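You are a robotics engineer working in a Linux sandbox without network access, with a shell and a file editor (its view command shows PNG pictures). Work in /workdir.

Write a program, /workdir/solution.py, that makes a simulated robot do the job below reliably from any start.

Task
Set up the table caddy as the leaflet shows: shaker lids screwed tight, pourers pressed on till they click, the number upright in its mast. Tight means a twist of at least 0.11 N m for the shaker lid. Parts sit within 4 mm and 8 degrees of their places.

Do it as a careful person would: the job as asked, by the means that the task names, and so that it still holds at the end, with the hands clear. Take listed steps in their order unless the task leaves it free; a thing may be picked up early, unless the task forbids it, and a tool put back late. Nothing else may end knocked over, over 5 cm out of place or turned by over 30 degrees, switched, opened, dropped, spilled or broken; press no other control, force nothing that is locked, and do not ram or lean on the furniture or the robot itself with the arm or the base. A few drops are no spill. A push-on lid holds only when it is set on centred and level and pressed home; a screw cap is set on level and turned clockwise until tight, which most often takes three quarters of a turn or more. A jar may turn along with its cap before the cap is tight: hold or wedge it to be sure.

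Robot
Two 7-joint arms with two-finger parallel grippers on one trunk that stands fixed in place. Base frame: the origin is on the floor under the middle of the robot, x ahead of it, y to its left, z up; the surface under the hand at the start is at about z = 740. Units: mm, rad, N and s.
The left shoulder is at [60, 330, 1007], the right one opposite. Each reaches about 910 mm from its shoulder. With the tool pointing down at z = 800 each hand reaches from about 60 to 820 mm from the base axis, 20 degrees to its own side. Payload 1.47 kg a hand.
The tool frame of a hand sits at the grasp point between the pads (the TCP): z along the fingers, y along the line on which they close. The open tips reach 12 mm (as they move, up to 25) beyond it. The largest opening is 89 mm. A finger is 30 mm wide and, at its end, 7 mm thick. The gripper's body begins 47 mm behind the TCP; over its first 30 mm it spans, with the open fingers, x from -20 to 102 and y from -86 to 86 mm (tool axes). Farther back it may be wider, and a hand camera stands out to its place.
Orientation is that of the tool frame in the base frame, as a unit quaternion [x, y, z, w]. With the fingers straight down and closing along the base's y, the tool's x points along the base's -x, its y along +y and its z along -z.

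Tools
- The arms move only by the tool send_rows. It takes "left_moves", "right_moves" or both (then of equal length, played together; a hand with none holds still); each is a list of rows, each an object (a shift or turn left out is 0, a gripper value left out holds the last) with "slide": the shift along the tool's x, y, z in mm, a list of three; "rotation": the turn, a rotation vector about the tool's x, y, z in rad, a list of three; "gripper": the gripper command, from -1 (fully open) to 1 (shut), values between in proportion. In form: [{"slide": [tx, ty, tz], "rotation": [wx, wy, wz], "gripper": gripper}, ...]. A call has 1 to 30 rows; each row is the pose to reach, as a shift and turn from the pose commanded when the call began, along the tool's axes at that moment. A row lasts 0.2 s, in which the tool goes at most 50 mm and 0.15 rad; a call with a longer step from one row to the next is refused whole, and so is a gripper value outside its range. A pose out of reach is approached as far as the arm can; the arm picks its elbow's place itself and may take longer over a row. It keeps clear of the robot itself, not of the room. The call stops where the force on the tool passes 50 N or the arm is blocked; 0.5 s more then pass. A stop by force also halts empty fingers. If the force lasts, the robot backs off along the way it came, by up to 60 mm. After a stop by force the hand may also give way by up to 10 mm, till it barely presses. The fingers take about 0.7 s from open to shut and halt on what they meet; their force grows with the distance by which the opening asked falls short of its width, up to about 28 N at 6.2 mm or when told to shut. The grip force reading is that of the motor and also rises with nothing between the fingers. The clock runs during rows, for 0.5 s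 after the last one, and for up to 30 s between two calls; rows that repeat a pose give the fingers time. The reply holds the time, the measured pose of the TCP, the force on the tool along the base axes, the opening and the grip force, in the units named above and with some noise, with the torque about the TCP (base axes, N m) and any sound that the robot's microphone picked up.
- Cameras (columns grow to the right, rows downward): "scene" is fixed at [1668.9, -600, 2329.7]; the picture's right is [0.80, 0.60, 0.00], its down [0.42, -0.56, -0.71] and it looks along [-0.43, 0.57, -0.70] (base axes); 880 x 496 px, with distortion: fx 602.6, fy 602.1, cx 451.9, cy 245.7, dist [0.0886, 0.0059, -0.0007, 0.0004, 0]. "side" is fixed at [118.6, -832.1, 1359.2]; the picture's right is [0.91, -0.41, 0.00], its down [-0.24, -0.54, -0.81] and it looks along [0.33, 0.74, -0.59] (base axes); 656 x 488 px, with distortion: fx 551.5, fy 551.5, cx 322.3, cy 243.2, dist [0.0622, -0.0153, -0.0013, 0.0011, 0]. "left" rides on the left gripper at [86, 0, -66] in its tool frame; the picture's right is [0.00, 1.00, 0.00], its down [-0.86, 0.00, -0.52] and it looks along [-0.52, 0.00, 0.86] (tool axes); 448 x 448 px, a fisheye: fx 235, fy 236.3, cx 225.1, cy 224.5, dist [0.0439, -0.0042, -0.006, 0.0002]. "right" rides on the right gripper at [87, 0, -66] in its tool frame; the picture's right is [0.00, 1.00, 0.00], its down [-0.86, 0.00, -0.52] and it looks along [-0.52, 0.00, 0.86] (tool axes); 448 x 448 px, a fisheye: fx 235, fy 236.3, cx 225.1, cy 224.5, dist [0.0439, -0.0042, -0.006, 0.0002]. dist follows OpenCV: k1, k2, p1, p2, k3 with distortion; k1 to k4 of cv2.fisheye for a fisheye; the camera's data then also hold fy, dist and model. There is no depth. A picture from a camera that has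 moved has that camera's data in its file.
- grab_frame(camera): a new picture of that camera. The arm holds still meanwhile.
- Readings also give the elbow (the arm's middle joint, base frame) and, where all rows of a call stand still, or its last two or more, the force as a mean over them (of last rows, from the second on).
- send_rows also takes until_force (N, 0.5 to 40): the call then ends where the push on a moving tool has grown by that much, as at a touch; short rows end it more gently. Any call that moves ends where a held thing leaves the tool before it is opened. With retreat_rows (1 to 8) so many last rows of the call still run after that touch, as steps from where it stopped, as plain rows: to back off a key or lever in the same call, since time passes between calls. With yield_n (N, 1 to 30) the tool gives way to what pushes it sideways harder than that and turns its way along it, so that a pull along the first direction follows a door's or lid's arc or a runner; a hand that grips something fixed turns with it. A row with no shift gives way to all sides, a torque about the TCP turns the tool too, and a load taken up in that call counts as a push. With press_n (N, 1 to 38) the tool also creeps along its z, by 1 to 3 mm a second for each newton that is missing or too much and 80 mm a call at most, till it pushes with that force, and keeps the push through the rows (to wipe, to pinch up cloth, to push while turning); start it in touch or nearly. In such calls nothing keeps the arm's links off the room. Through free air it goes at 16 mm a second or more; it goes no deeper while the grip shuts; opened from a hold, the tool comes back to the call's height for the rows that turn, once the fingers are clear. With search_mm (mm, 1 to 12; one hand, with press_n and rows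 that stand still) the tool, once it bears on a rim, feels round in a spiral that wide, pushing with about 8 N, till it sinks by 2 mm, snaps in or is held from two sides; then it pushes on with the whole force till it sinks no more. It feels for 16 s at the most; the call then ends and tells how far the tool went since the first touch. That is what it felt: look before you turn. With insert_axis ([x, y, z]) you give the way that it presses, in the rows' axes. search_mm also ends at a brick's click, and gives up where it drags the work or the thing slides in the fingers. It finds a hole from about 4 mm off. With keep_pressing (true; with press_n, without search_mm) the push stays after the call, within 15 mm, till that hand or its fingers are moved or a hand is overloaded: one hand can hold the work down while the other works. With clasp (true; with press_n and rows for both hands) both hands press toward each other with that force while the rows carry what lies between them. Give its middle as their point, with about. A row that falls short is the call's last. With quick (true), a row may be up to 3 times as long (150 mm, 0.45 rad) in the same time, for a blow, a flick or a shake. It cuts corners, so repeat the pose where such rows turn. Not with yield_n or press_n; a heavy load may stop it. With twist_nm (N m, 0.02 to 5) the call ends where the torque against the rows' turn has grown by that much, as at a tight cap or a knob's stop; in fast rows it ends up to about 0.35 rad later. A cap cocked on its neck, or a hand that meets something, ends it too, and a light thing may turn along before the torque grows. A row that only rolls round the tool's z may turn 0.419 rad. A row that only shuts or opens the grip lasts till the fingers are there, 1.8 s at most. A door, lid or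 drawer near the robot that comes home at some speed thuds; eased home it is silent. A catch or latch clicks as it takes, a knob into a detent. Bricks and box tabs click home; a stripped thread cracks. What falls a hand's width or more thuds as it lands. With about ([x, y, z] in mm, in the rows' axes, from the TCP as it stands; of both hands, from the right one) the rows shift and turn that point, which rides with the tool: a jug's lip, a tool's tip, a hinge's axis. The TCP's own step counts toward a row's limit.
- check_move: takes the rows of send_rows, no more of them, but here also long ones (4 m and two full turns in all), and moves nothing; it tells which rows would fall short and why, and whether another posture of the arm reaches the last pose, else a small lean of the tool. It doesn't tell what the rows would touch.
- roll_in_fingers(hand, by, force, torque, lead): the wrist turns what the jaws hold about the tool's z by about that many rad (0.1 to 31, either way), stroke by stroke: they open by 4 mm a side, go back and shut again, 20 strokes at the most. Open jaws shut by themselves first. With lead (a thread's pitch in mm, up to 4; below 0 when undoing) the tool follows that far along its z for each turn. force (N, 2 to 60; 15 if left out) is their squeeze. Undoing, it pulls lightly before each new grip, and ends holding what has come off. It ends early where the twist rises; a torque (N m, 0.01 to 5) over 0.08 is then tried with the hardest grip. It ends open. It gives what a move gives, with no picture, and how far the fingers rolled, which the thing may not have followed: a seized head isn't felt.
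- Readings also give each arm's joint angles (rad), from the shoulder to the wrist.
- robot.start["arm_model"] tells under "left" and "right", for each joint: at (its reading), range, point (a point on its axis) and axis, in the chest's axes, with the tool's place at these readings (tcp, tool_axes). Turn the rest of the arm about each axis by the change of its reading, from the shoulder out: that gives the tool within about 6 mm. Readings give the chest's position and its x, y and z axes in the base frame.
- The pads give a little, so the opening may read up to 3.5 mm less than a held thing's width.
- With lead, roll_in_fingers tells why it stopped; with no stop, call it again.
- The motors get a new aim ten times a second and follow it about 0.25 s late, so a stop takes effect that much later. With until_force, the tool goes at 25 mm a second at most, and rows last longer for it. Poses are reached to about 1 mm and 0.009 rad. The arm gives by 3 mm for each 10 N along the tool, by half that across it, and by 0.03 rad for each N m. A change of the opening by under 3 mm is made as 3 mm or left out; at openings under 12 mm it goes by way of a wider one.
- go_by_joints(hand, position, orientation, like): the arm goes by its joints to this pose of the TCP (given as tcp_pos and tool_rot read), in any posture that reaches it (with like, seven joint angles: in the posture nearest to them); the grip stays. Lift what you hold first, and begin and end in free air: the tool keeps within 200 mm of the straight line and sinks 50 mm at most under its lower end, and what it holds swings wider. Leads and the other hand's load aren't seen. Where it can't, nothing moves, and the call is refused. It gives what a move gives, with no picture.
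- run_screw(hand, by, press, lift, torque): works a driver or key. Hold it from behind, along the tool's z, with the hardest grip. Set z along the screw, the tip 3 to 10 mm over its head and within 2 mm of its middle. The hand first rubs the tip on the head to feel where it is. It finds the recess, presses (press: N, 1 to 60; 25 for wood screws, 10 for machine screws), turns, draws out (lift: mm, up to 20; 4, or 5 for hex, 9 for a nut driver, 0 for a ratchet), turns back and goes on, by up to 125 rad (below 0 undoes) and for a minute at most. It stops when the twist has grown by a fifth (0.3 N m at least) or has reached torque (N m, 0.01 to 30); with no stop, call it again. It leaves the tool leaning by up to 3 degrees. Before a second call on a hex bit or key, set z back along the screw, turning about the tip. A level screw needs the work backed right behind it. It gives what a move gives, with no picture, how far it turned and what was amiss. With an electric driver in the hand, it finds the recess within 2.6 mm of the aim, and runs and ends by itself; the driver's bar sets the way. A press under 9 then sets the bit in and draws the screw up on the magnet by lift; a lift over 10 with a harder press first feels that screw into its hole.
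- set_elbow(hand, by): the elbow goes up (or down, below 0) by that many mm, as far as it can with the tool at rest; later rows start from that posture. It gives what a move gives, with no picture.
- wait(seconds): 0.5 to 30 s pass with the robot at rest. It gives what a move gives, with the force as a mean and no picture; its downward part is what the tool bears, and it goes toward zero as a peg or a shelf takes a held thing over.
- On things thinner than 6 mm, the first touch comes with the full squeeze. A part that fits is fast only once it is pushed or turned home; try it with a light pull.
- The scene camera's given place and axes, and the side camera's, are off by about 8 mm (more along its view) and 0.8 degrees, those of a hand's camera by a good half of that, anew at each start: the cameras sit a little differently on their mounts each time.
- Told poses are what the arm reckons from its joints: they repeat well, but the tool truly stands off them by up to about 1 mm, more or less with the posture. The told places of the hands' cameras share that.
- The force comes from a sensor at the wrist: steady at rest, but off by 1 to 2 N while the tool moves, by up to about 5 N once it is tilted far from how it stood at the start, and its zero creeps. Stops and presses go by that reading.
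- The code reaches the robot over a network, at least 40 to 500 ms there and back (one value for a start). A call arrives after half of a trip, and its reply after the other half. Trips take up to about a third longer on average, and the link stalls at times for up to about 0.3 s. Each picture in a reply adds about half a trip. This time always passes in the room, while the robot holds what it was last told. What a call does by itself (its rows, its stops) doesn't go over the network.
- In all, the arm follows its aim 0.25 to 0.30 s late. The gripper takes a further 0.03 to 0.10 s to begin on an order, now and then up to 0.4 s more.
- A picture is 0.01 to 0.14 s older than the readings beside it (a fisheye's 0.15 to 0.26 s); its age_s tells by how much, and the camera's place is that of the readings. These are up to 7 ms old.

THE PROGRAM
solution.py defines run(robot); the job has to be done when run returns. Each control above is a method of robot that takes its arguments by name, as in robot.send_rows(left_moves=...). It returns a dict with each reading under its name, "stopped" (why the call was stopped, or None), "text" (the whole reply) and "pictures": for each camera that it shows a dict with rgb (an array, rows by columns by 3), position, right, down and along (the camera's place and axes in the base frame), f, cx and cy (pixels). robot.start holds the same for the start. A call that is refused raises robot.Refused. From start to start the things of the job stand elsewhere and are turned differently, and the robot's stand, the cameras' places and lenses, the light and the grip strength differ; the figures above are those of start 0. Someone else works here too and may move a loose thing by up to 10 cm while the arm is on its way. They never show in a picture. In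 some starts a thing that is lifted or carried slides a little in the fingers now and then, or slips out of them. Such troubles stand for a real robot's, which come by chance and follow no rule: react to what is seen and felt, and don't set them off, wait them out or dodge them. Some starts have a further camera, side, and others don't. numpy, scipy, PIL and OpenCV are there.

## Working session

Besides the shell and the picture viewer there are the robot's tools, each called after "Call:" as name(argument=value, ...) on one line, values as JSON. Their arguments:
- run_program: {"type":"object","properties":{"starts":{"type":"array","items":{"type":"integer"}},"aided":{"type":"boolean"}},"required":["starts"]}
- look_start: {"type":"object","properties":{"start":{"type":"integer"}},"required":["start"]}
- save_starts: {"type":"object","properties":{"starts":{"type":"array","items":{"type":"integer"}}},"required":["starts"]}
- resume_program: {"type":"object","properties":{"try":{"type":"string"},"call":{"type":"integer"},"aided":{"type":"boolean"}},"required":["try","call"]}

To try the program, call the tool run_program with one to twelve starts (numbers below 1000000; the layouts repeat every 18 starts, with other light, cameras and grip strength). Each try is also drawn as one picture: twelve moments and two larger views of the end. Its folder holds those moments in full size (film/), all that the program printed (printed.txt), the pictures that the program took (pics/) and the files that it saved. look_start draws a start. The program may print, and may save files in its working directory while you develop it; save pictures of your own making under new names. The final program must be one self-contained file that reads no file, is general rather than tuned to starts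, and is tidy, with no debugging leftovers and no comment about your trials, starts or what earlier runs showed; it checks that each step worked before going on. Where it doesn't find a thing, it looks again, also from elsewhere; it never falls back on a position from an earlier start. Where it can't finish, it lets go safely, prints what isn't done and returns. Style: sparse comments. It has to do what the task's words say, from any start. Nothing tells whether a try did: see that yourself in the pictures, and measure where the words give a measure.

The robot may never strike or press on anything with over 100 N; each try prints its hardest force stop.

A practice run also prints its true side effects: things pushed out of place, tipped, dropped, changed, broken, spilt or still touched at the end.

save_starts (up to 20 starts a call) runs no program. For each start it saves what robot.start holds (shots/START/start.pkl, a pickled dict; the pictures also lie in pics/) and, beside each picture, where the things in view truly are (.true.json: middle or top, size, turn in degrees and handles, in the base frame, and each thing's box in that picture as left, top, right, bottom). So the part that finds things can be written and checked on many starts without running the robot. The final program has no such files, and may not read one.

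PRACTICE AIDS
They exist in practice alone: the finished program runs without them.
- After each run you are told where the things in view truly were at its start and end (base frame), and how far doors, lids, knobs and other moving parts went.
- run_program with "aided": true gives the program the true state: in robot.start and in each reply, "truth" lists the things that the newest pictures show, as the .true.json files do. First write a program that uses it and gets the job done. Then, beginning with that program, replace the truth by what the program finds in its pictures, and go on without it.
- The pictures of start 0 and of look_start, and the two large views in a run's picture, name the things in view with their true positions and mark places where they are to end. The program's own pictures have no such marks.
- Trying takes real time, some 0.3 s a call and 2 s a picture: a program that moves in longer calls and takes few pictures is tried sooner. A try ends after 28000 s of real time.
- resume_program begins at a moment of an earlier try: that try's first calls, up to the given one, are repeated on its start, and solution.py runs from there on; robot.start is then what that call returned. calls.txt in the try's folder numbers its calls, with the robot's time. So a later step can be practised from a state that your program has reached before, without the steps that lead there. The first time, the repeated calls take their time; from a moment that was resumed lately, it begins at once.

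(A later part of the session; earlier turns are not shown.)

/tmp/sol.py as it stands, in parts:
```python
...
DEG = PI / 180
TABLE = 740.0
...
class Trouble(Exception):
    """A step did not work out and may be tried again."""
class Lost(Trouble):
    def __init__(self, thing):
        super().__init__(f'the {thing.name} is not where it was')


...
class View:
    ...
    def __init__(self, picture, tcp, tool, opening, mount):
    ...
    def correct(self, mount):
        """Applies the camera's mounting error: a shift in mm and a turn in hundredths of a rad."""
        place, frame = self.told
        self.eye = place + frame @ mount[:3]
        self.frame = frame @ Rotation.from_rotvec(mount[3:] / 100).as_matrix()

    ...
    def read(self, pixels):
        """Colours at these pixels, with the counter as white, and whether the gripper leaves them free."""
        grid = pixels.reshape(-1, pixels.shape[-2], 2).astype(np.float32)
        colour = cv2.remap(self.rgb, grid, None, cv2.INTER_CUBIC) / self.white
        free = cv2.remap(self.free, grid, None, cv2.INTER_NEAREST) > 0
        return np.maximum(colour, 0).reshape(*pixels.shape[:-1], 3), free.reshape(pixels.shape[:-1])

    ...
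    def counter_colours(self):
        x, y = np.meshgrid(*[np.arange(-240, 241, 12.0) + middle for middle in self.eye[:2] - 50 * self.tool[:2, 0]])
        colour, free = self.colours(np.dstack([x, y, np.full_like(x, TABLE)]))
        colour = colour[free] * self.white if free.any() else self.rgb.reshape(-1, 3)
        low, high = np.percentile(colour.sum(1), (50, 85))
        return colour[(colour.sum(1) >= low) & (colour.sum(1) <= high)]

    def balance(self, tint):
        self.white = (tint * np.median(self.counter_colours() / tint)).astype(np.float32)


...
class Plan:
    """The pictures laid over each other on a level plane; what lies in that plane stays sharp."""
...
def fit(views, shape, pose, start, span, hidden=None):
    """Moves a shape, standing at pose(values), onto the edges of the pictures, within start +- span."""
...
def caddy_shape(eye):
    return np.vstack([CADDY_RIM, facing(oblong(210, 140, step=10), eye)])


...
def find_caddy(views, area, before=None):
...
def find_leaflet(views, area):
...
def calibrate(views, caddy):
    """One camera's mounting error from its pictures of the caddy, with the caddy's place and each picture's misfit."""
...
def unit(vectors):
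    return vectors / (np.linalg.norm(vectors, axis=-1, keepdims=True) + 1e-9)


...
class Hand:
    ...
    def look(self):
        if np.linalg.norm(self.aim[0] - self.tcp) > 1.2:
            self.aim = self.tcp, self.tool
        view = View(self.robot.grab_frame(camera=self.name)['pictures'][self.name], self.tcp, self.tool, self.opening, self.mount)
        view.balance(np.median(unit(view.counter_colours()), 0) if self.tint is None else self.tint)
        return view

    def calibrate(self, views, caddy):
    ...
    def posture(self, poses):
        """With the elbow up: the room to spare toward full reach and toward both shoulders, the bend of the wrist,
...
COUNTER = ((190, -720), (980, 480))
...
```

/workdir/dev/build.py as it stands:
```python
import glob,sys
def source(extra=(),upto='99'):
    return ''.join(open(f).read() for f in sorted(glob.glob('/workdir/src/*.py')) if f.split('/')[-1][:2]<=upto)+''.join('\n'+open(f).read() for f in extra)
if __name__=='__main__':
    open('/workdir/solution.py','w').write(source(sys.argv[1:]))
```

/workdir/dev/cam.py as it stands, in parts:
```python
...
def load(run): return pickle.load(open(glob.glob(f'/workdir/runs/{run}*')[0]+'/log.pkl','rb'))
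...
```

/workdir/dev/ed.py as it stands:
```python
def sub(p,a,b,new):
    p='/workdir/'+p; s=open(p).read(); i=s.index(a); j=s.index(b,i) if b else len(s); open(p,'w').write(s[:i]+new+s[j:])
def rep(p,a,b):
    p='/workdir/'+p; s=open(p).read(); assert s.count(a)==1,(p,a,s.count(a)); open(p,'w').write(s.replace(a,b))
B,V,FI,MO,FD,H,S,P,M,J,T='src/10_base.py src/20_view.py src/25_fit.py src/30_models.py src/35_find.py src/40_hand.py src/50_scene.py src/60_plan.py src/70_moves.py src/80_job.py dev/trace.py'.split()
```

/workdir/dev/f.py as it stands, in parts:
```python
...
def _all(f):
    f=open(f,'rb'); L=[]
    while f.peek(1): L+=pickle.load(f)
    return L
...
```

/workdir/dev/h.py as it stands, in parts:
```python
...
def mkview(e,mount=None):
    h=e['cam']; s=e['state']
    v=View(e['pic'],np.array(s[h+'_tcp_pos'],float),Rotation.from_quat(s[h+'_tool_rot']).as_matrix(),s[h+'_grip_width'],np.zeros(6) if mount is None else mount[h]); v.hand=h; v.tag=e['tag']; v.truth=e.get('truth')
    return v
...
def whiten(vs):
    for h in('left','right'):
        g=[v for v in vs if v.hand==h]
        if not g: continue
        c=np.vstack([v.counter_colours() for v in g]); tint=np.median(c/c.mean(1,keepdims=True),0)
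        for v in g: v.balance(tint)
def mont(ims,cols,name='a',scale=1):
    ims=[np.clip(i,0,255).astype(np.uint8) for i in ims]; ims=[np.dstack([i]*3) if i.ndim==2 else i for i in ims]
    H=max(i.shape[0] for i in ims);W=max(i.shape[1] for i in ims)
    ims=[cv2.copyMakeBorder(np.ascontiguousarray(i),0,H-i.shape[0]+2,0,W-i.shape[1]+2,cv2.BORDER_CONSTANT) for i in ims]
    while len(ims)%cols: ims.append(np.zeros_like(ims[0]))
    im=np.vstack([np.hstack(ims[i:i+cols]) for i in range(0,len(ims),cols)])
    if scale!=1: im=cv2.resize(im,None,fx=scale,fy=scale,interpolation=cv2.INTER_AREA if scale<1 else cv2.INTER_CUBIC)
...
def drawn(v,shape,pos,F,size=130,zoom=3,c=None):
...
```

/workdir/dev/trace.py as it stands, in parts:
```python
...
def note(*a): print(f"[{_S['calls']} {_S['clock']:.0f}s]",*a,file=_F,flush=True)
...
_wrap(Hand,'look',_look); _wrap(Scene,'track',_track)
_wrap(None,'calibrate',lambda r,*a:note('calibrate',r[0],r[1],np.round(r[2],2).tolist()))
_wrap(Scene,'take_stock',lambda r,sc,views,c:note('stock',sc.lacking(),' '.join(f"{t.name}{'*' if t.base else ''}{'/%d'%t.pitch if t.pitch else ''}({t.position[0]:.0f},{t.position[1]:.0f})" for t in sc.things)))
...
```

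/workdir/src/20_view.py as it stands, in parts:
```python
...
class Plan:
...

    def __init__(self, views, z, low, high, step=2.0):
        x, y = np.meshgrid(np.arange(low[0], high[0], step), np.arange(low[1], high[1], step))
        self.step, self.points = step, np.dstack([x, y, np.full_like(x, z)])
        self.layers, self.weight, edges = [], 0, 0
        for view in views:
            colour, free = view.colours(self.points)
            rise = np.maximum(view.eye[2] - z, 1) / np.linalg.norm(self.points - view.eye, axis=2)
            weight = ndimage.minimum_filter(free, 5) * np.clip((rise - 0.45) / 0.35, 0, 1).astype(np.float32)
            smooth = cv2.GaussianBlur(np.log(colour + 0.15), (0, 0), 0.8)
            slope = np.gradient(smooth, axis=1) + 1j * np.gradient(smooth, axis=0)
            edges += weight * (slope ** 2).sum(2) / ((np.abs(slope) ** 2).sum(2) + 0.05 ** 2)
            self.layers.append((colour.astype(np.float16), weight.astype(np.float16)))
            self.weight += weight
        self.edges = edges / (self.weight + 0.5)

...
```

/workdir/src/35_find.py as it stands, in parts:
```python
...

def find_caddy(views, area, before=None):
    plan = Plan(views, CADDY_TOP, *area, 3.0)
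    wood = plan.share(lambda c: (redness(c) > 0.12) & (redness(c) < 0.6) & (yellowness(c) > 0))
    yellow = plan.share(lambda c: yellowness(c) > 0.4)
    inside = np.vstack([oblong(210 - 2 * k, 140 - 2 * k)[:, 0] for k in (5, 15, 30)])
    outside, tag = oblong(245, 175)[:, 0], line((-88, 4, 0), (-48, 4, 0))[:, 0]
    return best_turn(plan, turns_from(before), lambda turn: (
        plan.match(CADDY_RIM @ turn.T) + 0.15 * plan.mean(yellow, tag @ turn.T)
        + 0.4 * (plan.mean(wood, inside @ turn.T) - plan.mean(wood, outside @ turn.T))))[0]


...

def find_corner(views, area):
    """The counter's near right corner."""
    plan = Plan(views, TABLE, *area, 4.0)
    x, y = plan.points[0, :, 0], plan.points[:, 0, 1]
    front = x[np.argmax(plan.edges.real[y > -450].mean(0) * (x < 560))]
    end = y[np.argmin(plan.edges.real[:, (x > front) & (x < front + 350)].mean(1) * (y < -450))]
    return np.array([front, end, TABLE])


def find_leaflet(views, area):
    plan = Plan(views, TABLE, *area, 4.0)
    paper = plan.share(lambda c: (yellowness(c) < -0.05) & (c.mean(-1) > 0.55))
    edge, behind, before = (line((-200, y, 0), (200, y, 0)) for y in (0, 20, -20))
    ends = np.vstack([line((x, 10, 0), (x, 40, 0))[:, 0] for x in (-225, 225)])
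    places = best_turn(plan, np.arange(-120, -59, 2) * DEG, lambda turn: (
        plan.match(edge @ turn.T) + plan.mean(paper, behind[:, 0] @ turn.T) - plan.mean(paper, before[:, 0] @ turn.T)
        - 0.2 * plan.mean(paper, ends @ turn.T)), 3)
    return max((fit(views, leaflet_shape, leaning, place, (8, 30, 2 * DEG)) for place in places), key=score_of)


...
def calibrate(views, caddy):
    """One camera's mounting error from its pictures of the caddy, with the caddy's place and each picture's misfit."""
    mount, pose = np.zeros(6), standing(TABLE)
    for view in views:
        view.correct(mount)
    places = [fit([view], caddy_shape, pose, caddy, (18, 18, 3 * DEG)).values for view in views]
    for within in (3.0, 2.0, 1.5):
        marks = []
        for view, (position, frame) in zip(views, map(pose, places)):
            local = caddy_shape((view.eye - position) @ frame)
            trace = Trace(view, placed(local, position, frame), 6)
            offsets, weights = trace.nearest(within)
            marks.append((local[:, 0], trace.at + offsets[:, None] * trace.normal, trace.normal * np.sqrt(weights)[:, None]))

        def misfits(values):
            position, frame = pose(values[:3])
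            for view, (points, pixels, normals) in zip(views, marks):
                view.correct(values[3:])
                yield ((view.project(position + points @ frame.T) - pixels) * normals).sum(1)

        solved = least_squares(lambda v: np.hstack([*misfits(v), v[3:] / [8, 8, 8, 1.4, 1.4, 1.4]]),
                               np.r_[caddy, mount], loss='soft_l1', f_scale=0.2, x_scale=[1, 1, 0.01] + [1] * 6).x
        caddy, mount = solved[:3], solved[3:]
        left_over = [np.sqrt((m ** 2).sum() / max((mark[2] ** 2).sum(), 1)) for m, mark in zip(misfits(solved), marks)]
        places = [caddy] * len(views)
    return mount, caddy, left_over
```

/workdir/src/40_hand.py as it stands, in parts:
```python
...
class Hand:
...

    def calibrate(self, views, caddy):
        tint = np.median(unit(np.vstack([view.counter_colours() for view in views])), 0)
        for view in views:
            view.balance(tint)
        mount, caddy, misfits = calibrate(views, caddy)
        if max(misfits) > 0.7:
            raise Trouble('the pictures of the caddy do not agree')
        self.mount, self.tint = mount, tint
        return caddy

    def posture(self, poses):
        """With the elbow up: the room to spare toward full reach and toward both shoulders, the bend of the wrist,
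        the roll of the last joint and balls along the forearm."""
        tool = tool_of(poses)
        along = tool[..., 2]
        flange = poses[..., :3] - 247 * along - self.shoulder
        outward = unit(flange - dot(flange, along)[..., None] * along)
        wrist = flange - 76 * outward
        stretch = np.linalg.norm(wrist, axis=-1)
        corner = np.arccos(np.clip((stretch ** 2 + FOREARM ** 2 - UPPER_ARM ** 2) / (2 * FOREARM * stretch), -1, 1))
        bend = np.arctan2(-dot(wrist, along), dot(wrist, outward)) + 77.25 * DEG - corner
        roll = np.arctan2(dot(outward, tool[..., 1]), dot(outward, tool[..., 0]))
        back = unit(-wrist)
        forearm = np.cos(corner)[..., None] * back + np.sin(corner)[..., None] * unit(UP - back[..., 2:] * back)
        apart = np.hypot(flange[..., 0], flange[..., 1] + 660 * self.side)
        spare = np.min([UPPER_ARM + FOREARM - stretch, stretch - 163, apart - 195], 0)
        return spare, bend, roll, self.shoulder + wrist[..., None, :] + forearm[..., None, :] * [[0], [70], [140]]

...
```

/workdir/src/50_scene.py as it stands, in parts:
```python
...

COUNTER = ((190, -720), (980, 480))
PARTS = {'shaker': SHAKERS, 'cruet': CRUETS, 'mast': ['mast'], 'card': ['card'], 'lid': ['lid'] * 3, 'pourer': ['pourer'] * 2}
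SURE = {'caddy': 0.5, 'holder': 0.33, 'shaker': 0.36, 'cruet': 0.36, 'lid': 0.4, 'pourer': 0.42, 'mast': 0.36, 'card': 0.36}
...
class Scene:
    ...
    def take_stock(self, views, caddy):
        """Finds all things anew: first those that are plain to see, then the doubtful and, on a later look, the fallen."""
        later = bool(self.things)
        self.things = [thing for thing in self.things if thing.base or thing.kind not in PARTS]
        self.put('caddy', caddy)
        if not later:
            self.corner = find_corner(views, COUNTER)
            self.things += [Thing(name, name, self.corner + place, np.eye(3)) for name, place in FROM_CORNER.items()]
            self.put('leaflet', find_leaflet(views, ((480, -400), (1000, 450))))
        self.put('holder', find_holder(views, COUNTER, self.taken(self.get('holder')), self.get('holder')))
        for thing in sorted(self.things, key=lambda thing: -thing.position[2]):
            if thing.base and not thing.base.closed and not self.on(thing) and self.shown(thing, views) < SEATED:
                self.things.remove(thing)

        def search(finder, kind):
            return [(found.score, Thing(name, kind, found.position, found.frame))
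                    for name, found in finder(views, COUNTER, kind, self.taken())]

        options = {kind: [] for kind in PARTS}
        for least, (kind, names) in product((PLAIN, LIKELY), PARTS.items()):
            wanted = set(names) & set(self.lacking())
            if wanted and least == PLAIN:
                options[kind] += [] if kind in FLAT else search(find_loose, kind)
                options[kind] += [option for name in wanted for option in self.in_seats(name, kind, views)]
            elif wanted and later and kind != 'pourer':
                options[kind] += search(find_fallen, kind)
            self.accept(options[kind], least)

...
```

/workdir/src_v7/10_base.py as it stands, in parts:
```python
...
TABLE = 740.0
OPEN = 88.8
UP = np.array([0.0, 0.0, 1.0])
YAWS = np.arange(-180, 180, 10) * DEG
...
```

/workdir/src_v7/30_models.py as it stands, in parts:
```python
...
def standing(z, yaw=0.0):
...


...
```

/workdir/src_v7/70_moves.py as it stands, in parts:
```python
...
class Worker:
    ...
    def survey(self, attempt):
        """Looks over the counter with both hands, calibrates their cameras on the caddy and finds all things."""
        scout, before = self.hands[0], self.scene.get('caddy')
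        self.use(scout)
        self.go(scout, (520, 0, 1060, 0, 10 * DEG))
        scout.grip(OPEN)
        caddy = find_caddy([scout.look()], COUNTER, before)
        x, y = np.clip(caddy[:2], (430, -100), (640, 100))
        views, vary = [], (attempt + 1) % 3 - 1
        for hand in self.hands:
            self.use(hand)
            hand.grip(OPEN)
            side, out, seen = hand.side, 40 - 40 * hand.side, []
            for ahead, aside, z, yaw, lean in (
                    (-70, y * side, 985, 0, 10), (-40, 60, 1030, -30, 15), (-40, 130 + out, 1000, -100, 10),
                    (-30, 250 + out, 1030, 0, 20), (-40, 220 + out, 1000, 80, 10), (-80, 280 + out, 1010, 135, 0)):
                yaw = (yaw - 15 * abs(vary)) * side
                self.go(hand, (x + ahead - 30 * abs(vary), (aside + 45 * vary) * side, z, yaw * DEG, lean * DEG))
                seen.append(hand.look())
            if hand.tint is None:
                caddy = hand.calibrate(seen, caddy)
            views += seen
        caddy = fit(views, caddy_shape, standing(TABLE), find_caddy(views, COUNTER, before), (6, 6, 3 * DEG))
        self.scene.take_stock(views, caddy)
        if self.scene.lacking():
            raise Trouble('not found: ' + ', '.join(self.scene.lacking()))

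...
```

```bash
cd /workdir/dev && grep -n "def caddy_shape" -A16 ../src/30_models.py; grep -n "CADDY_RIM" -B1 -A2 ../src/30_models.py | head -12; cat > /tmp/c0.py <<'EOF'
from f import *
import os
from f import _all
D={}
for d in sorted(glob.glob('/workdir/runs/0[34][0-9]_start1[0-9][0-9]')):
    fs=sorted(glob.glob(d+'/log*.pkl'))
    if not fs: continue
    try: L=_all(fs[0])[:13]
    except Exception as e: print(d,e); continue
    if len(L)==13: D[int(d[-3:])]=L
pickle.dump(D,open('/workdir/dev/cal.pkl','wb')); print(sorted(D))
L=D[164]; vs=[mkview(e) for e in L[7:13]]; whiten(vs); pose=standing(TABLE); ims=[]
for v in vs:
    f=fit([v],caddy_shape,pose,(579.1,43.5,.052),(18,18,3*DEG)); print(f.values,f.score)
    ims.append(drawn(v,caddy_shape,f.position,f.frame,220,2))
mont(ims,3)
EOF
PYTHONPATH=.:$PYTHONPATH python3 /tmp/c0.py
```

```text
51:def caddy_shape(eye):
52-    return np.vstack([CADDY_RIM, facing(oblong(210, 140, step=10), eye)])
53-
54-
55-def label_shape(eye, kind):
56-    radius, low, high = LABELS[kind]
57-    borders = [facing(ring(radius, z, step=2), eye) for z in (low, high)]
58-    return np.vstack(borders + [flanks([(radius, low), (radius, high)], eye)])
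59-
60-
61-def shaker_shape(eye):
62-    return np.vstack([ring(18.35, 66.5, step=1.5), label_shape(eye, 'shaker')])
63-
64-
65-def cruet_shape(eye):
66-    shoulder = [facing(ring(21, 71), eye, -1)] if eye[2] > 83 + 2 * np.hypot(*eye[:2]) else []
67-    return np.vstack([ring(12.5, 83, step=1.5), label_shape(eye, 'cruet')] + shoulder)
13-         'mast': {'holder': (-45, 0, 5), 'caddy': (*SOCKET, 8)}, 'card': {'holder': (40, 0, 5), 'mast': (0, 0, 128)}}
14:CADDY_RIM = np.vstack([oblong(210, 140, 32, step=5), oblong(21, 13, 32, SOCKET)]
15-                      + [ring(25 if jar in SHAKERS else 22, 32, well, 4) for jar, well in WELLS.items()])
16-LID_HOLES = [(0, 0)] + [tuple(10.5 * heading(k * PI / 4)[:2]) for k in range(8)]
--
51-def caddy_shape(eye):
52:    return np.vstack([CADDY_RIM, facing(oblong(210, 140, step=10), eye)])
53-
54-
[112, 119, 120, 121, 122, 126, 137, 138, 139, 140, 143, 144, 145, 147, 151, 164, 166, 167, 168, 170, 171, 172, 173]
[580.09  37.21   0.05] 0.34308142880388764
[583.14  30.3    0.05] 0.3781148132260052
[586.2   31.68   0.05] 0.38842202682660415
[583.42  24.63   0.05] 0.35111163534080064
[577.58  32.32   0.04] 0.574393491676046
[572.32  32.02   0.05] 0.5673234545058056
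```

View /workdir/v/a.png

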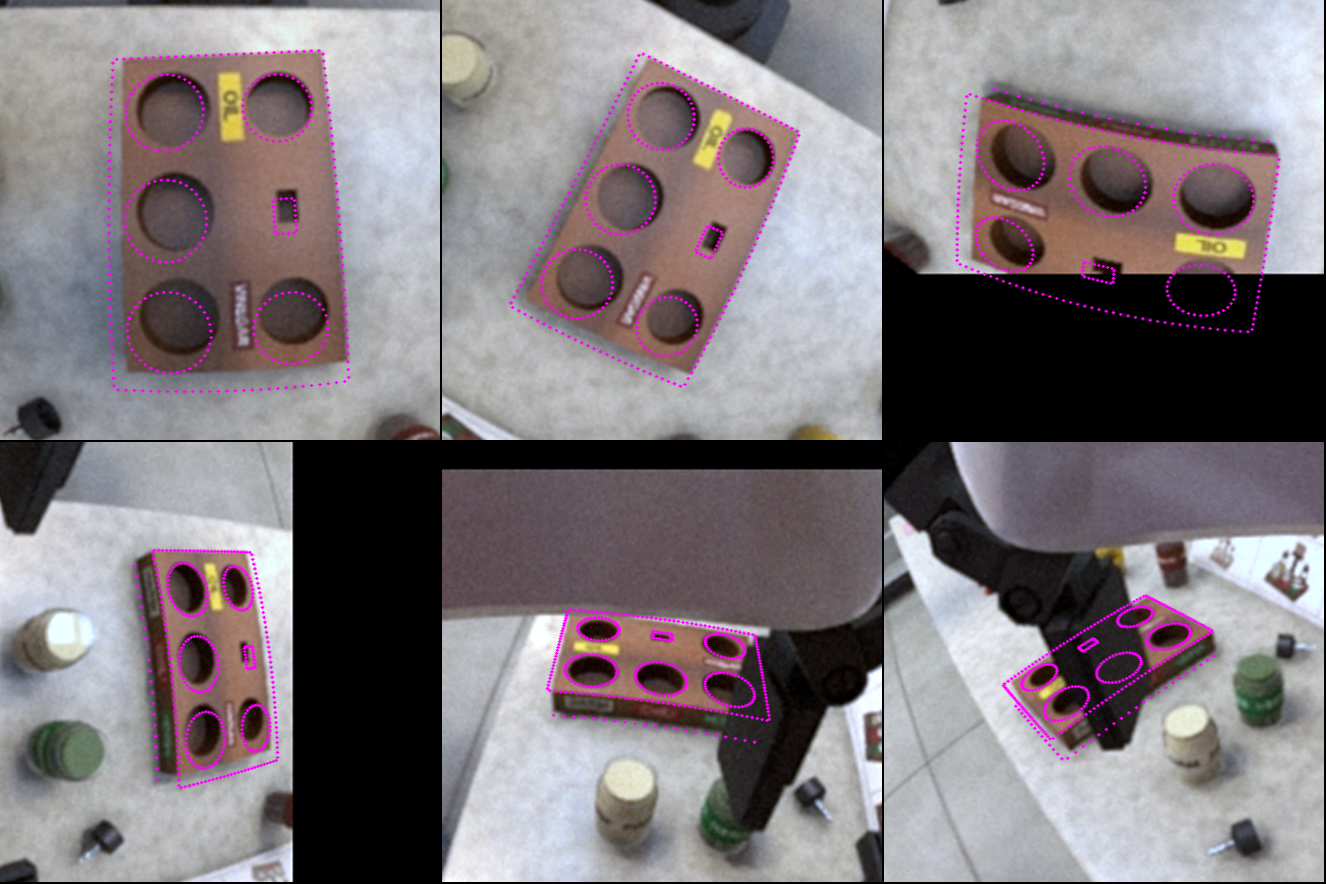

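```bash
cd /workdir/dev && python3 - <<'EOF'
from ed import *
sub(FD,"    mount, pose = np.zeros(6), standing(TABLE)\n","            local = caddy_shape(","""    pose = standing(TABLE)

    def fits(some, mount, reach):
        for view in some:
            view.correct(mount)
        return [fit([view], caddy_shape, pose, caddy, (reach, reach, reach / 6 * DEG)) for view in some]

    depths = np.outer(np.arange(-30, 31, 6), np.eye(6)[2])
    mount = max(depths, key=lambda mount: sum(map(score_of, fits(views[:2], mount, 21))))
    for count, reach, within in (3, 21, 3), (6, 12, 3), (6, 3, 2), (6, 0, 2), (6, 0, 1.5):
        places = [found.values for found in fits(views[:count], mount, reach)] if reach else [caddy] * count
        marks = []
        for view, (position, frame) in zip(views, map(pose, places)):
""")
EOF
sed -n '/^def calibrate/,$p' ../src/35_find.py; cat ed.py
```

```text
def calibrate(views, caddy):
    """One camera's mounting error from its pictures of the caddy, with the caddy's place and each picture's misfit."""
    pose = standing(TABLE)

    def fits(some, mount, reach):
        for view in some:
            view.correct(mount)
        return [fit([view], caddy_shape, pose, caddy, (reach, reach, reach / 6 * DEG)) for view in some]

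    depths = np.outer(np.arange(-30, 31, 6), np.eye(6)[2])
    mount = max(depths, key=lambda mount: sum(map(score_of, fits(views[:2], mount, 21))))
    for count, reach, within in (3, 21, 3), (6, 12, 3), (6, 3, 2), (6, 0, 2), (6, 0, 1.5):
        places = [found.values for found in fits(views[:count], mount, reach)] if reach else [caddy] * count
        marks = []
        for view, (position, frame) in zip(views, map(pose, places)):
            local = caddy_shape((view.eye - position) @ frame)
            trace = Trace(view, placed(local, position, frame), 6)
            offsets, weights = trace.nearest(within)
            marks.append((local[:, 0], trace.at + offsets[:, None] * trace.normal, trace.normal * np.sqrt(weights)[:, None]))

        def misfits(values):
            position, frame = pose(values[:3])
            for view, (points, pixels, normals) in zip(views, marks):
                view.correct(values[3:])
                yield ((view.project(position + points @ frame.T) - pixels) * normals).sum(1)

        solved = least_squares(lambda v: np.hstack([*misfits(v), v[3:] / [8, 8, 8, 1.4, 1.4, 1.4]]),
                               np.r_[caddy, mount], loss='soft_l1', f_scale=0.2, x_scale=[1, 1, 0.01] + [1] * 6).x
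        caddy, mount = solved[:3], solved[3:]
        left_over = [np.sqrt((m ** 2).sum() / max((mark[2] ** 2).sum(), 1)) for m, mark in zip(misfits(solved), marks)]
        places = [caddy] * len(views)
    return mount, caddy, left_over
def sub(p,a,b,new):
    p='/workdir/'+p; s=open(p).read(); i=s.index(a); j=s.index(b,i) if b else len(s); open(p,'w').write(s[:i]+new+s[j:])
def rep(p,a,b):
    p='/workdir/'+p; s=open(p).read(); assert s.count(a)==1,(p,a,s.count(a)); open(p,'w').write(s.replace(a,b))
B,V,FI,MO,FD,H,S,P,M,J,T='src/10_base.py src/20_view.py src/25_fit.py src/30_models.py src/35_find.py src/40_hand.py src/50_scene.py src/60_plan.py src/70_moves.py src/80_job.py dev/trace.py'.split()
```

```bash
cd /workdir/dev && python3 - <<'EOF'
from ed import *
sub(FD,"        left_over = [np.sqrt(",None,"    return mount, caddy, [found.score for found in fits(views, mount, 0.6)]\n")
rep(FD,"with the caddy's place and each picture's misfit.","with the caddy's place and each picture's score.")
rep(FD,"v[3:] / [8, 8, 8, 1.4, 1.4, 1.4]","v[3:] / [8, 8, 16, 1.4, 1.4, 1.4]")
EOF
cat > /tmp/c1.py <<'EOF'
from f import *
np.set_printoptions(precision=1,suppress=True,linewidth=200)
D=pickle.load(open('cal.pkl','rb')); part=int(sys.argv[1]); rng=np.random.default_rng(part)
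for s in sorted(D)[part::2]:
    L=D[s]; sc=mkview(L[0]); whiten([sc]); c0=find_caddy([sc],COUNTER)
    for a in 1,7:
        vs=[mkview(e) for e in L[a:a+6]]; whiten(vs); t=time.time()
        m,c,sco=calibrate(vs,c0); t=time.time()-t; bad=[]
        for k in range(3):
            e=rng.normal(size=6)*[6,6,14,1.1,1.1,1.1]
            ws=[mkview(x) for x in L[a:a+6]+L[:1]]; whiten(ws)
            for w in ws: w.correct(m-e); w.told=w.eye,w.frame
            c1=find_caddy(ws[6:],COUNTER) if a==1 else c0
            m2,c2,s2=calibrate(ws[:6],c1)
            if np.abs(m2-e).max()>1.5 or np.abs(c2-c).max()>1: bad.append((e,m2-e,c1-c,np.round(s2,2).tolist()))
        print(s,a,m,c,np.round(sco,2).tolist(),'%.0fs'%t,*bad,flush=True); c0=c
EOF
export PYTHONPATH=.:$PYTHONPATH; (python3 /tmp/c1.py 0 > /tmp/a.txt 2>&1 & python3 /tmp/c1.py 1 > /tmp/b.txt 2>&1; wait); sort /tmp/a.txt /tmp/b.txt | tr -s ' ' | cut -c1-420
```

```text
112 1 [-4.5 2.6 -3.8 -0. -0.3 0.1] [420. -40.7 3.7] [0.78, 0.79, 0.8, 0.8, 0.78, 0.74] 5s
112 7 [ 1.3 2.1 -0.8 0.4 0.3 0. ] [419.2 -39.9 3.7] [0.76, 0.73, 0.79, 0.76, 0.74, 0.72] 2s
119 1 [ 0.6 0.5 -4.4 0.6 -0.4 -0.1] [689.7 -71.6 1.6] [0.75, 0.73, 0.63, 0.69, 0.73, 0.66] 4s
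119 7 [ 1.6 -1.7 -2.9 -0.2 -0.4 0.8] [690.5 -71.8 1.6] [0.81, 0.8, 0.79, 0.82, 0.8, 0.83] 5s
120 1 [ 1.9 1.4 -0.2 0.4 0.1 0.7] [ 581.4 -136.3 4.8] [0.78, 0.77, 0.79, 0.78, 0.77, 0.77] 4s
120 7 [ 0.8 5.8 1. -0.3 -0.6 0. ] [ 581.7 -135. 4.8] [0.77, 0.75, 0.78, 0.77, 0.78, 0.75] 2s
121 1 [-3.1 -2.9 -6.1 0.2 -0.4 0.6] [668.9 116.2 1.6] [0.81, 0.79, 0.8, 0.78, 0.8, 0.78] 4s
121 7 [-1.8 3.6 7.8 -0.1 0.5 -0.6] [668.2 117.2 1.6] [0.82, 0.81, 0.79, 0.84, 0.65, 0.55] 4s
122 1 [ 0.6 -4.7 0.6 0.9 0. -0.6] [659.1 -39. 4.9] [0.78, 0.77, 0.77, 0.75, 0.75, 0.76] 4s
122 7 [ 1.3 0.3 -1.4 -0. -1. 0.2] [661.4 -37.9 4.9] [0.81, 0.81, 0.79, 0.83, 0.77, 0.8] 4s
126 1 [-5.5 0.6 -0.2 0.2 -0.2 0.2] [ 348.6 -108.5 3. ] [0.79, 0.79, 0.79, 0.79, 0.74, 0.78] 4s
126 7 [ 1. -0.4 -2.1 -0.2 0. -0.5] [ 349. -108.2 3. ] [0.77, 0.74, 0.76, 0.76, 0.78, 0.78] 4s
137 1 [ 0.5 1.6 0.6 -1. -1.1 -0.4] [689.8 -73.1 1.6] [0.81, 0.79, 0.71, 0.78, 0.82, 0.78] 4s
137 7 [ 7.3 -1. 7. 0.9 0.1 -0.9] [690.6 -71. 1.6] [0.78, 0.76, 0.73, 0.76, 0.7, 0.75] 4s
138 1 [ 0.7 -3.3 3. 0.2 0.8 0.3] [ 581.4 -134.8 4.8] [0.77, 0.76, 0.78, 0.78, 0.76, 0.76] 2s (array([ 9.1, -9.1, -34.5, 0.7, 2.8, -1.1]), array([-48.3, -9.3, -1.8, -10. , 10.3, 2.9]), array([-22.4, 23.8, 0. ]), [0.46, 0.24, 0.16, 0.22, 0.21, 0.18])
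138 7 [ 0.2 -3.5 -7.8 -0.6 -0.7 -0.5] [ 580.8 -135.1 4.8] [0.78, 0.75, 0.79, 0.79, 0.79, 0.77] 4s
139 1 [-1.7 -1. 0.3 -0.5 0. 0.6] [669.1 117.4 1.6] [0.78, 0.78, 0.77, 0.77, 0.78, 0.73] 2s
139 7 [ 3.6 5. -7.4 0.1 -0.5 0.7] [669.6 116.9 1.6] [0.8, 0.8, 0.79, 0.82, 0.6, 0.53] 2s
140 1 [-1.2 -2.5 8.8 0.7 0.1 0. ] [660.2 -37.9 4.9] [0.81, 0.8, 0.81, 0.8, 0.8, 0.8] 1s
140 7 [ 2.3 -2.3 4.9 -0.9 0.2 -0.4] [662.2 -38.3 4.9] [0.79, 0.79, 0.76, 0.8, 0.72, 0.78] 2s
143 1 [ 2.6 -5.4 -3.4 -0. 0.2 -0.2] [651.5 -30.3 4.6] [0.8, 0.79, 0.8, 0.81, 0.81, 0.78] 3s (array([-2.9, 8.3, 4.9, -0.5, -2.1, -1.4]), array([32.4, 43.9, 43.6, 24.2, -4.8, 6.6]), array([ 12.5, -11.7, 0. ]), [0.33, 0.31, 0.18, 0.25, 0.21, 0.18])
143 7 [-1. 1.4 -1.1 -0. 0.3 -0. ] [651.8 -30.5 4.6] [0.78, 0.77, 0.76, 0.77, 0.8, 0.78] 2s
144 1 [ 1.4 -0.1 -6.4 0.6 0.8 0. ] [ 348.1 -107.8 3. ] [0.78, 0.78, 0.79, 0.78, 0.73, 0.77] 3s
144 7 [ 5. -0.4 -0.7 -0.6 -0.1 0.7] [ 350.7 -107.4 3. ] [0.77, 0.76, 0.77, 0.8, 0.81, 0.8] 3s
145 1 [-1.5 -6.6 5.2 -0. -1. 0. ] [630.4 -36.4 4.7] [0.8, 0.8, 0.84, 0.82, 0.82, 0.81] 4s
145 7 [ 4.3 1.7 1.5 0.3 0.1 -0.4] [630.3 -36.3 4.7] [0.78, 0.76, 0.78, 0.78, 0.8, 0.78] 4s
147 1 [-1.1 -2. -2.9 -0.1 -0.6 -0.2] [498.2 -47.8 1.5] [0.8, 0.81, 0.81, 0.83, 0.83, 0.73] 3s
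147 7 [ 1.6 2.7 -1.4 0.5 -0.7 0.4] [498. -48.3 1.5] [0.78, 0.78, 0.77, 0.77, 0.76, 0.67] 2s
151 1 [-3.1 -0.9 6.9 0.3 0.3 -0.1] [555.7 10.3 2.7] [0.8, 0.76, 0.81, 0.82, 0.8, 0.79] 3s
151 7 [-0.1 1.6 0.5 -0.2 -0.3 -0.8] [553.6 11.5 2.7] [0.79, 0.77, 0.82, 0.84, 0.83, 0.75] 2s
164 1 [-0.6 0.5 5.3 -0.1 0.5 0.2] [579.1 43.5 0.1] [0.8, 0.78, 0.81, 0.8, 0.78, 0.77] 4s
164 7 [ -0.4 2.4 -18.3 0.8 -0.7 -0.1] [580.2 43.2 0. ] [0.76, 0.73, 0.79, 0.79, 0.8, 0.67] 3s
166 1 [-5. 3.5 1.2 -0.9 -0.5 -0.1] [418.9 -39.9 3.7] [0.76, 0.75, 0.73, 0.73, 0.74, 0.67] 5s
166 7 [ 3.2 5.8 -7.7 -0.4 -0.3 -0.6] [418.6 -39.3 3.7] [0.78, 0.76, 0.8, 0.8, 0.8, 0.77] 3s
167 1 [-2. 6.2 6.6 -0. -0.5 -0.4] [527.9 -35.7 6.2] [0.77, 0.77, 0.73, 0.75, 0.72, 0.65] 3s
167 7 [-0.5 -1.2 -3.3 0.1 0. 1.1] [528.6 -35.4 6.2] [0.79, 0.79, 0.82, 0.83, 0.84, 0.79] 2s
168 1 [-5.8 -0. -2.3 -0.4 0.3 0.8] [641.8 -27.2 4.7] [0.8, 0.76, 0.82, 0.8, 0.82, 0.76] 2s
168 7 [ 3. -1.9 -2.2 -0.4 0.3 0.2] [641.7 -27.8 4.7] [0.8, 0.78, 0.81, 0.8, 0.83, 0.82] 4s
170 1 [4.5 0.6 5. 0.1 0.4 1.1] [644.2 12.8 3.2] [0.76, 0.74, 0.77, 0.76, 0.77, 0.72] 3s
170 7 [ 2.6 6.9 4.9 0.5 -0.3 0.6] [643.5 11.9 3.2] [0.79, 0.75, 0.8, 0.79, 0.79, 0.74] 3s
171 1 [-1.9 -0.9 2.2 -0.5 0.7 -0.6] [672.2 -40.9 4.7] [0.78, 0.74, 0.72, 0.74, 0.74, 0.72] 3s (array([-8.3, 12. , 13.3, -0.4, -0.9, -1.1]), array([26. , 34.4, 43. , 23.1, -5.8, 6.8]), array([ 18.8, -13.1, -0. ]), [0.3, 0.32, 0.2, 0.25, 0.15, 0.2])
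171 7 [-3.1 -0.2 2. -0.3 -0.9 -0. ] [672.1 -41.2 4.7] [0.82, 0.82, 0.79, 0.79, 0.78, 0.69] 3s
172 1 [ 4.4 2.7 -6.4 -0.8 -0.4 -1.3] [514.2 -77.2 3.6] [0.79, 0.78, 0.81, 0.81, 0.79, 0.76] 4s
172 7 [-0.6 0.2 1.8 -0.6 -0.3 -1.2] [514.2 -76.5 3.6] [0.78, 0.78, 0.77, 0.8, 0.76, 0.79] 2s
173 1 [-2.4 -0.3 3. -0.4 0.9 -0.4] [691.1 -71.5 1.6] [0.79, 0.8, 0.71, 0.79, 0.83, 0.78] 2s
173 7 [ -0.7 6.6 -14.5 -0.9 1.2 1.1] [690.5 -72.1 1.6] [0.8, 0.78, 0.77, 0.79, 0.75, 0.77] 4s
```

```bash
cd /workdir/dev && python3 - <<'EOF'
from ed import *
rep(FD,"def calibrate(views, caddy):","def calibrate(views):")
rep(FD,"from its pictures of the caddy, with the caddy's place and each picture's score.","from its pictures of the empty caddy.")
rep(FD,"    pose = standing(TABLE)\n\n    def fits(","    pose, caddy = standing(TABLE), find_caddy(views[:1])\n\n    def fits(")
rep(FD,"    return mount, caddy, [found.score for found in fits(views, mount, 0.6)]\n","""    if np.median([found.score for found in fits(views, mount, 0.6)]) < 0.58:
        raise Trouble('the pictures of the caddy do not agree')
    return mount
""")
sub(H,"    def calibrate(self, views, caddy):","    def posture(","""    def calibrate(self, views):
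        tint = np.median(unit(np.vstack([view.counter_colours() for view in views])), 0)
        for view in views:
            view.balance(tint)
        self.mount, self.tint = calibrate(views), tint

""")
rep(M,"caddy = hand.calibrate(seen, caddy)","hand.calibrate(seen)")
rep(M,"""        caddy = find_caddy([scout.look()], COUNTER, before)
        x, y = np.clip(caddy[:2], (430, -100), (640, 100))""","""        x, y = np.clip(find_caddy([scout.look()], before)[:2], (430, -100), (640, 100))""")
# the search area is one constant
import re
for p in FD,S,M:
    s=open('/workdir/'+p).read()
    s=s.replace("COUNTER = ((190, -720), (980, 480))\n","").replace("views, COUNTER, ","views, ").replace("views, COUNTER)","views)").replace("find_leaflet(views, ((480, -400), (1000, 450)))","find_leaflet(views)")
    if p==FD:
        s=s.replace("def find_leaflet(views, area):\n    plan = Plan(views, TABLE, *area, 4.0)","def find_leaflet(views):\n    plan = Plan(views, TABLE, 4.0, BACK)")
        s=s.replace("views, area, ","views, ").replace("views, area)","views)").replace(", *area","")
    open('/workdir/'+p,'w').write(s)
rep(V,"""    def __init__(self, views, z, low, high, step=2.0):
        x, y = np.meshgrid(np.arange(low[0], high[0], step), np.arange(low[1], high[1], step))""","""    def __init__(self, views, z, step=2.0, area=COUNTER):
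        x, y = np.meshgrid(*(np.arange(*bounds, step) for bounds in area))""")
rep(B,"OPEN = 88.8\n","COUNTER, BACK = ((190, 980), (-720, 480)), ((480, 1000), (-400, 450))\nOPEN = 88.8\n")
rep(T,"note('calibrate',r[0],r[1],np.round(r[2],2).tolist())","note('calibrate',r)")
EOF
grep -n "area\|COUNTER" ../src/*.py | cut -c1-150
cat > /tmp/c1.py <<'EOF'
from f import *
np.set_printoptions(precision=1,suppress=True,linewidth=200)
D=pickle.load(open('cal.pkl','rb')); part=int(sys.argv[1]); rng=np.random.default_rng(part)
for s in sorted(D)[part::2]:
    L=D[s]
    for a in 1,7:
        vs=[mkview(e) for e in L[a:a+6]]; whiten(vs); t=time.time()
        m=calibrate(vs); t=time.time()-t; bad=[]
        for k in range(3):
            e=rng.normal(size=6)*[6,6,14,1.1,1.1,1.1]
            ws=[mkview(x) for x in L[a:a+6]]; whiten(ws)
            for w in ws: w.correct(m-e); w.told=w.eye,w.frame
            try: m2=calibrate(ws)
            except Trouble: bad.append(('TROUBLE',e)); continue
            if np.abs(m2-e).max()>1.5: bad.append((e,m2-e))
        print(s,a,m,'%.0fs'%t,*bad,flush=True)
EOF
export PYTHONPATH=.:$PYTHONPATH; (python3 /tmp/c1.py 0 > /tmp/a.txt 2>&1 & python3 /tmp/c1.py 1 > /tmp/b.txt 2>&1; wait); sort /tmp/a.txt /tmp/b.txt | tr -s ' ' | cut -c1-220 | tr '\n' ';'
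```

```text
../src/10_base.py:19:COUNTER, BACK = ((190, 980), (-720, 480)), ((480, 1000), (-400, 450))
../src/20_view.py:100:    def __init__(self, views, z, step=2.0, area=COUNTER):
../src/20_view.py:101:        x, y = np.meshgrid(*(np.arange(*bounds, step) for bounds in area))
Still running in the background as job /tmp/bash_jobs.1000/9ddf134a9a8c (pid 5140).
```

```bash
tail -1 /tmp/bash_jobs.1000/9ddf134a9a8c/stdout | tr ';' '\n' | awk '/\(/{print} END{print NR}' | cut -c1-200; grep '^164' /tmp/a.txt /tmp/b.txt
```

```text
138 1 [ 0.7 -3.3 3. 0.2 0.8 0.3] 7s ('TROUBLE', array([ 9.1, -9.1, -34.5, 0.7, 2.8, -1.1]))
143 1 [ 2.6 -5.4 -3.4 -0. 0.2 -0.2] 6s ('TROUBLE', array([-2.9, 8.3, 4.9, -0.5, -2.1, -1.4]))
171 1 [-1.9 -0.9 2.2 -0.5 0.7 -0.6] 6s ('TROUBLE', array([-8.3, 12. , 13.3, -0.4, -0.9, -1.1]))
46
/tmp/b.txt:164 1 [-0.6  0.5  5.3 -0.1  0.5  0.2] 5s
/tmp/b.txt:164 7 [ -0.4   2.4 -18.3   0.8  -0.7  -0.1] 6s
```

```bash
cd /workdir/dev && python3 - <<'EOF'
from ed import *
rep(FD,"(3, 21, 3), (6, 12, 3), (6, 3, 2), (6, 0, 2), (6, 0, 1.5):","(2, 18, 3), (2, 3, 2), (3, 18, 3), (6, 12, 3), (6, 3, 2), (6, 0, 1.5):")
rep(FD,"fits(views[:2], mount, 21)","fits(views[:2], mount, 18)")
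EOF
sed -i 's/for s in sorted(D)\[part::2\]:/for s in [138,143,171,164,119,137,166,173][part::2]:/; s/range(3):/range(5):/; s/e=rng.normal(size=6)\*\[6,6,14,1.1,1.1,1.1\]/e=np.array([[9.1,-9.1,-34.5,.7,2.8,-1.1],[-2.9,8.3,4.9,-.5,-2.1,-1.4],[-8.3,12,13.3,-.4,-.9,-1.1],*(rng.normal(size=(2,6))*[7,7,14,1.3,1.3,1.3])][k])/' /tmp/c1.py
export PYTHONPATH=.:$PYTHONPATH; (python3 /tmp/c1.py 0 > /tmp/a.txt 2>&1 & python3 /tmp/c1.py 1 > /tmp/b.txt 2>&1; wait); sort /tmp/a.txt /tmp/b.txt | tr -s ' ' | cut -c1-220
```

```text
119 1 [ 0.6 0.5 -4.3 0.6 -0.4 -0.1] 7s
119 7 [ 1.6 -1.7 -2.9 -0.2 -0.4 0.8] 6s
137 1 [ 0.5 1.6 0.6 -0.9 -1.1 -0.4] 6s
137 7 [ 7.3 -1. 7.1 0.9 0.1 -0.9] 7s
138 1 [ 0.7 -3.3 3. 0.2 0.8 0.3] 7s
138 7 [ 0.2 -3.5 -7.8 -0.6 -0.7 -0.5] 7s
143 1 [ 2.6 -5.4 -3.4 -0. 0.2 -0.2] 5s
143 7 [-1. 1.4 -1.1 -0. 0.3 -0. ] 6s
164 1 [-0.6 0.5 5.3 -0.1 0.5 0.2] 6s ('TROUBLE', array([ 9.1, -9.1, -34.5, 0.7, 2.8, -1.1]))
164 7 [ -0.5 2.3 -18.3 0.8 -0.7 -0.1] 7s
166 1 [-5. 3.4 1.1 -0.9 -0.5 -0.1] 7s
166 7 [ 3.2 5.8 -7.7 -0.4 -0.3 -0.6] 6s
171 1 [-1.8 -0.9 2.2 -0.5 0.7 -0.6] 8s
171 7 [-3.1 -0.2 2. -0.3 -0.9 -0. ] 5s
173 1 [-2.4 -0.3 3. -0.4 0.9 -0.4] 6s
173 7 [ -0.7 6.6 -14.5 -0.9 1.2 1.1] 5s
```

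```bash
cd /workdir && python3 dev/build.py dev/trace.py && python3 -c "import solution" && ls shots | wc -l && df -h /workdir | tail -1 && du -sh runs
```

```text
18
/dev/vda        252G  4.5G   77G   6% /
2.8G	runs
```

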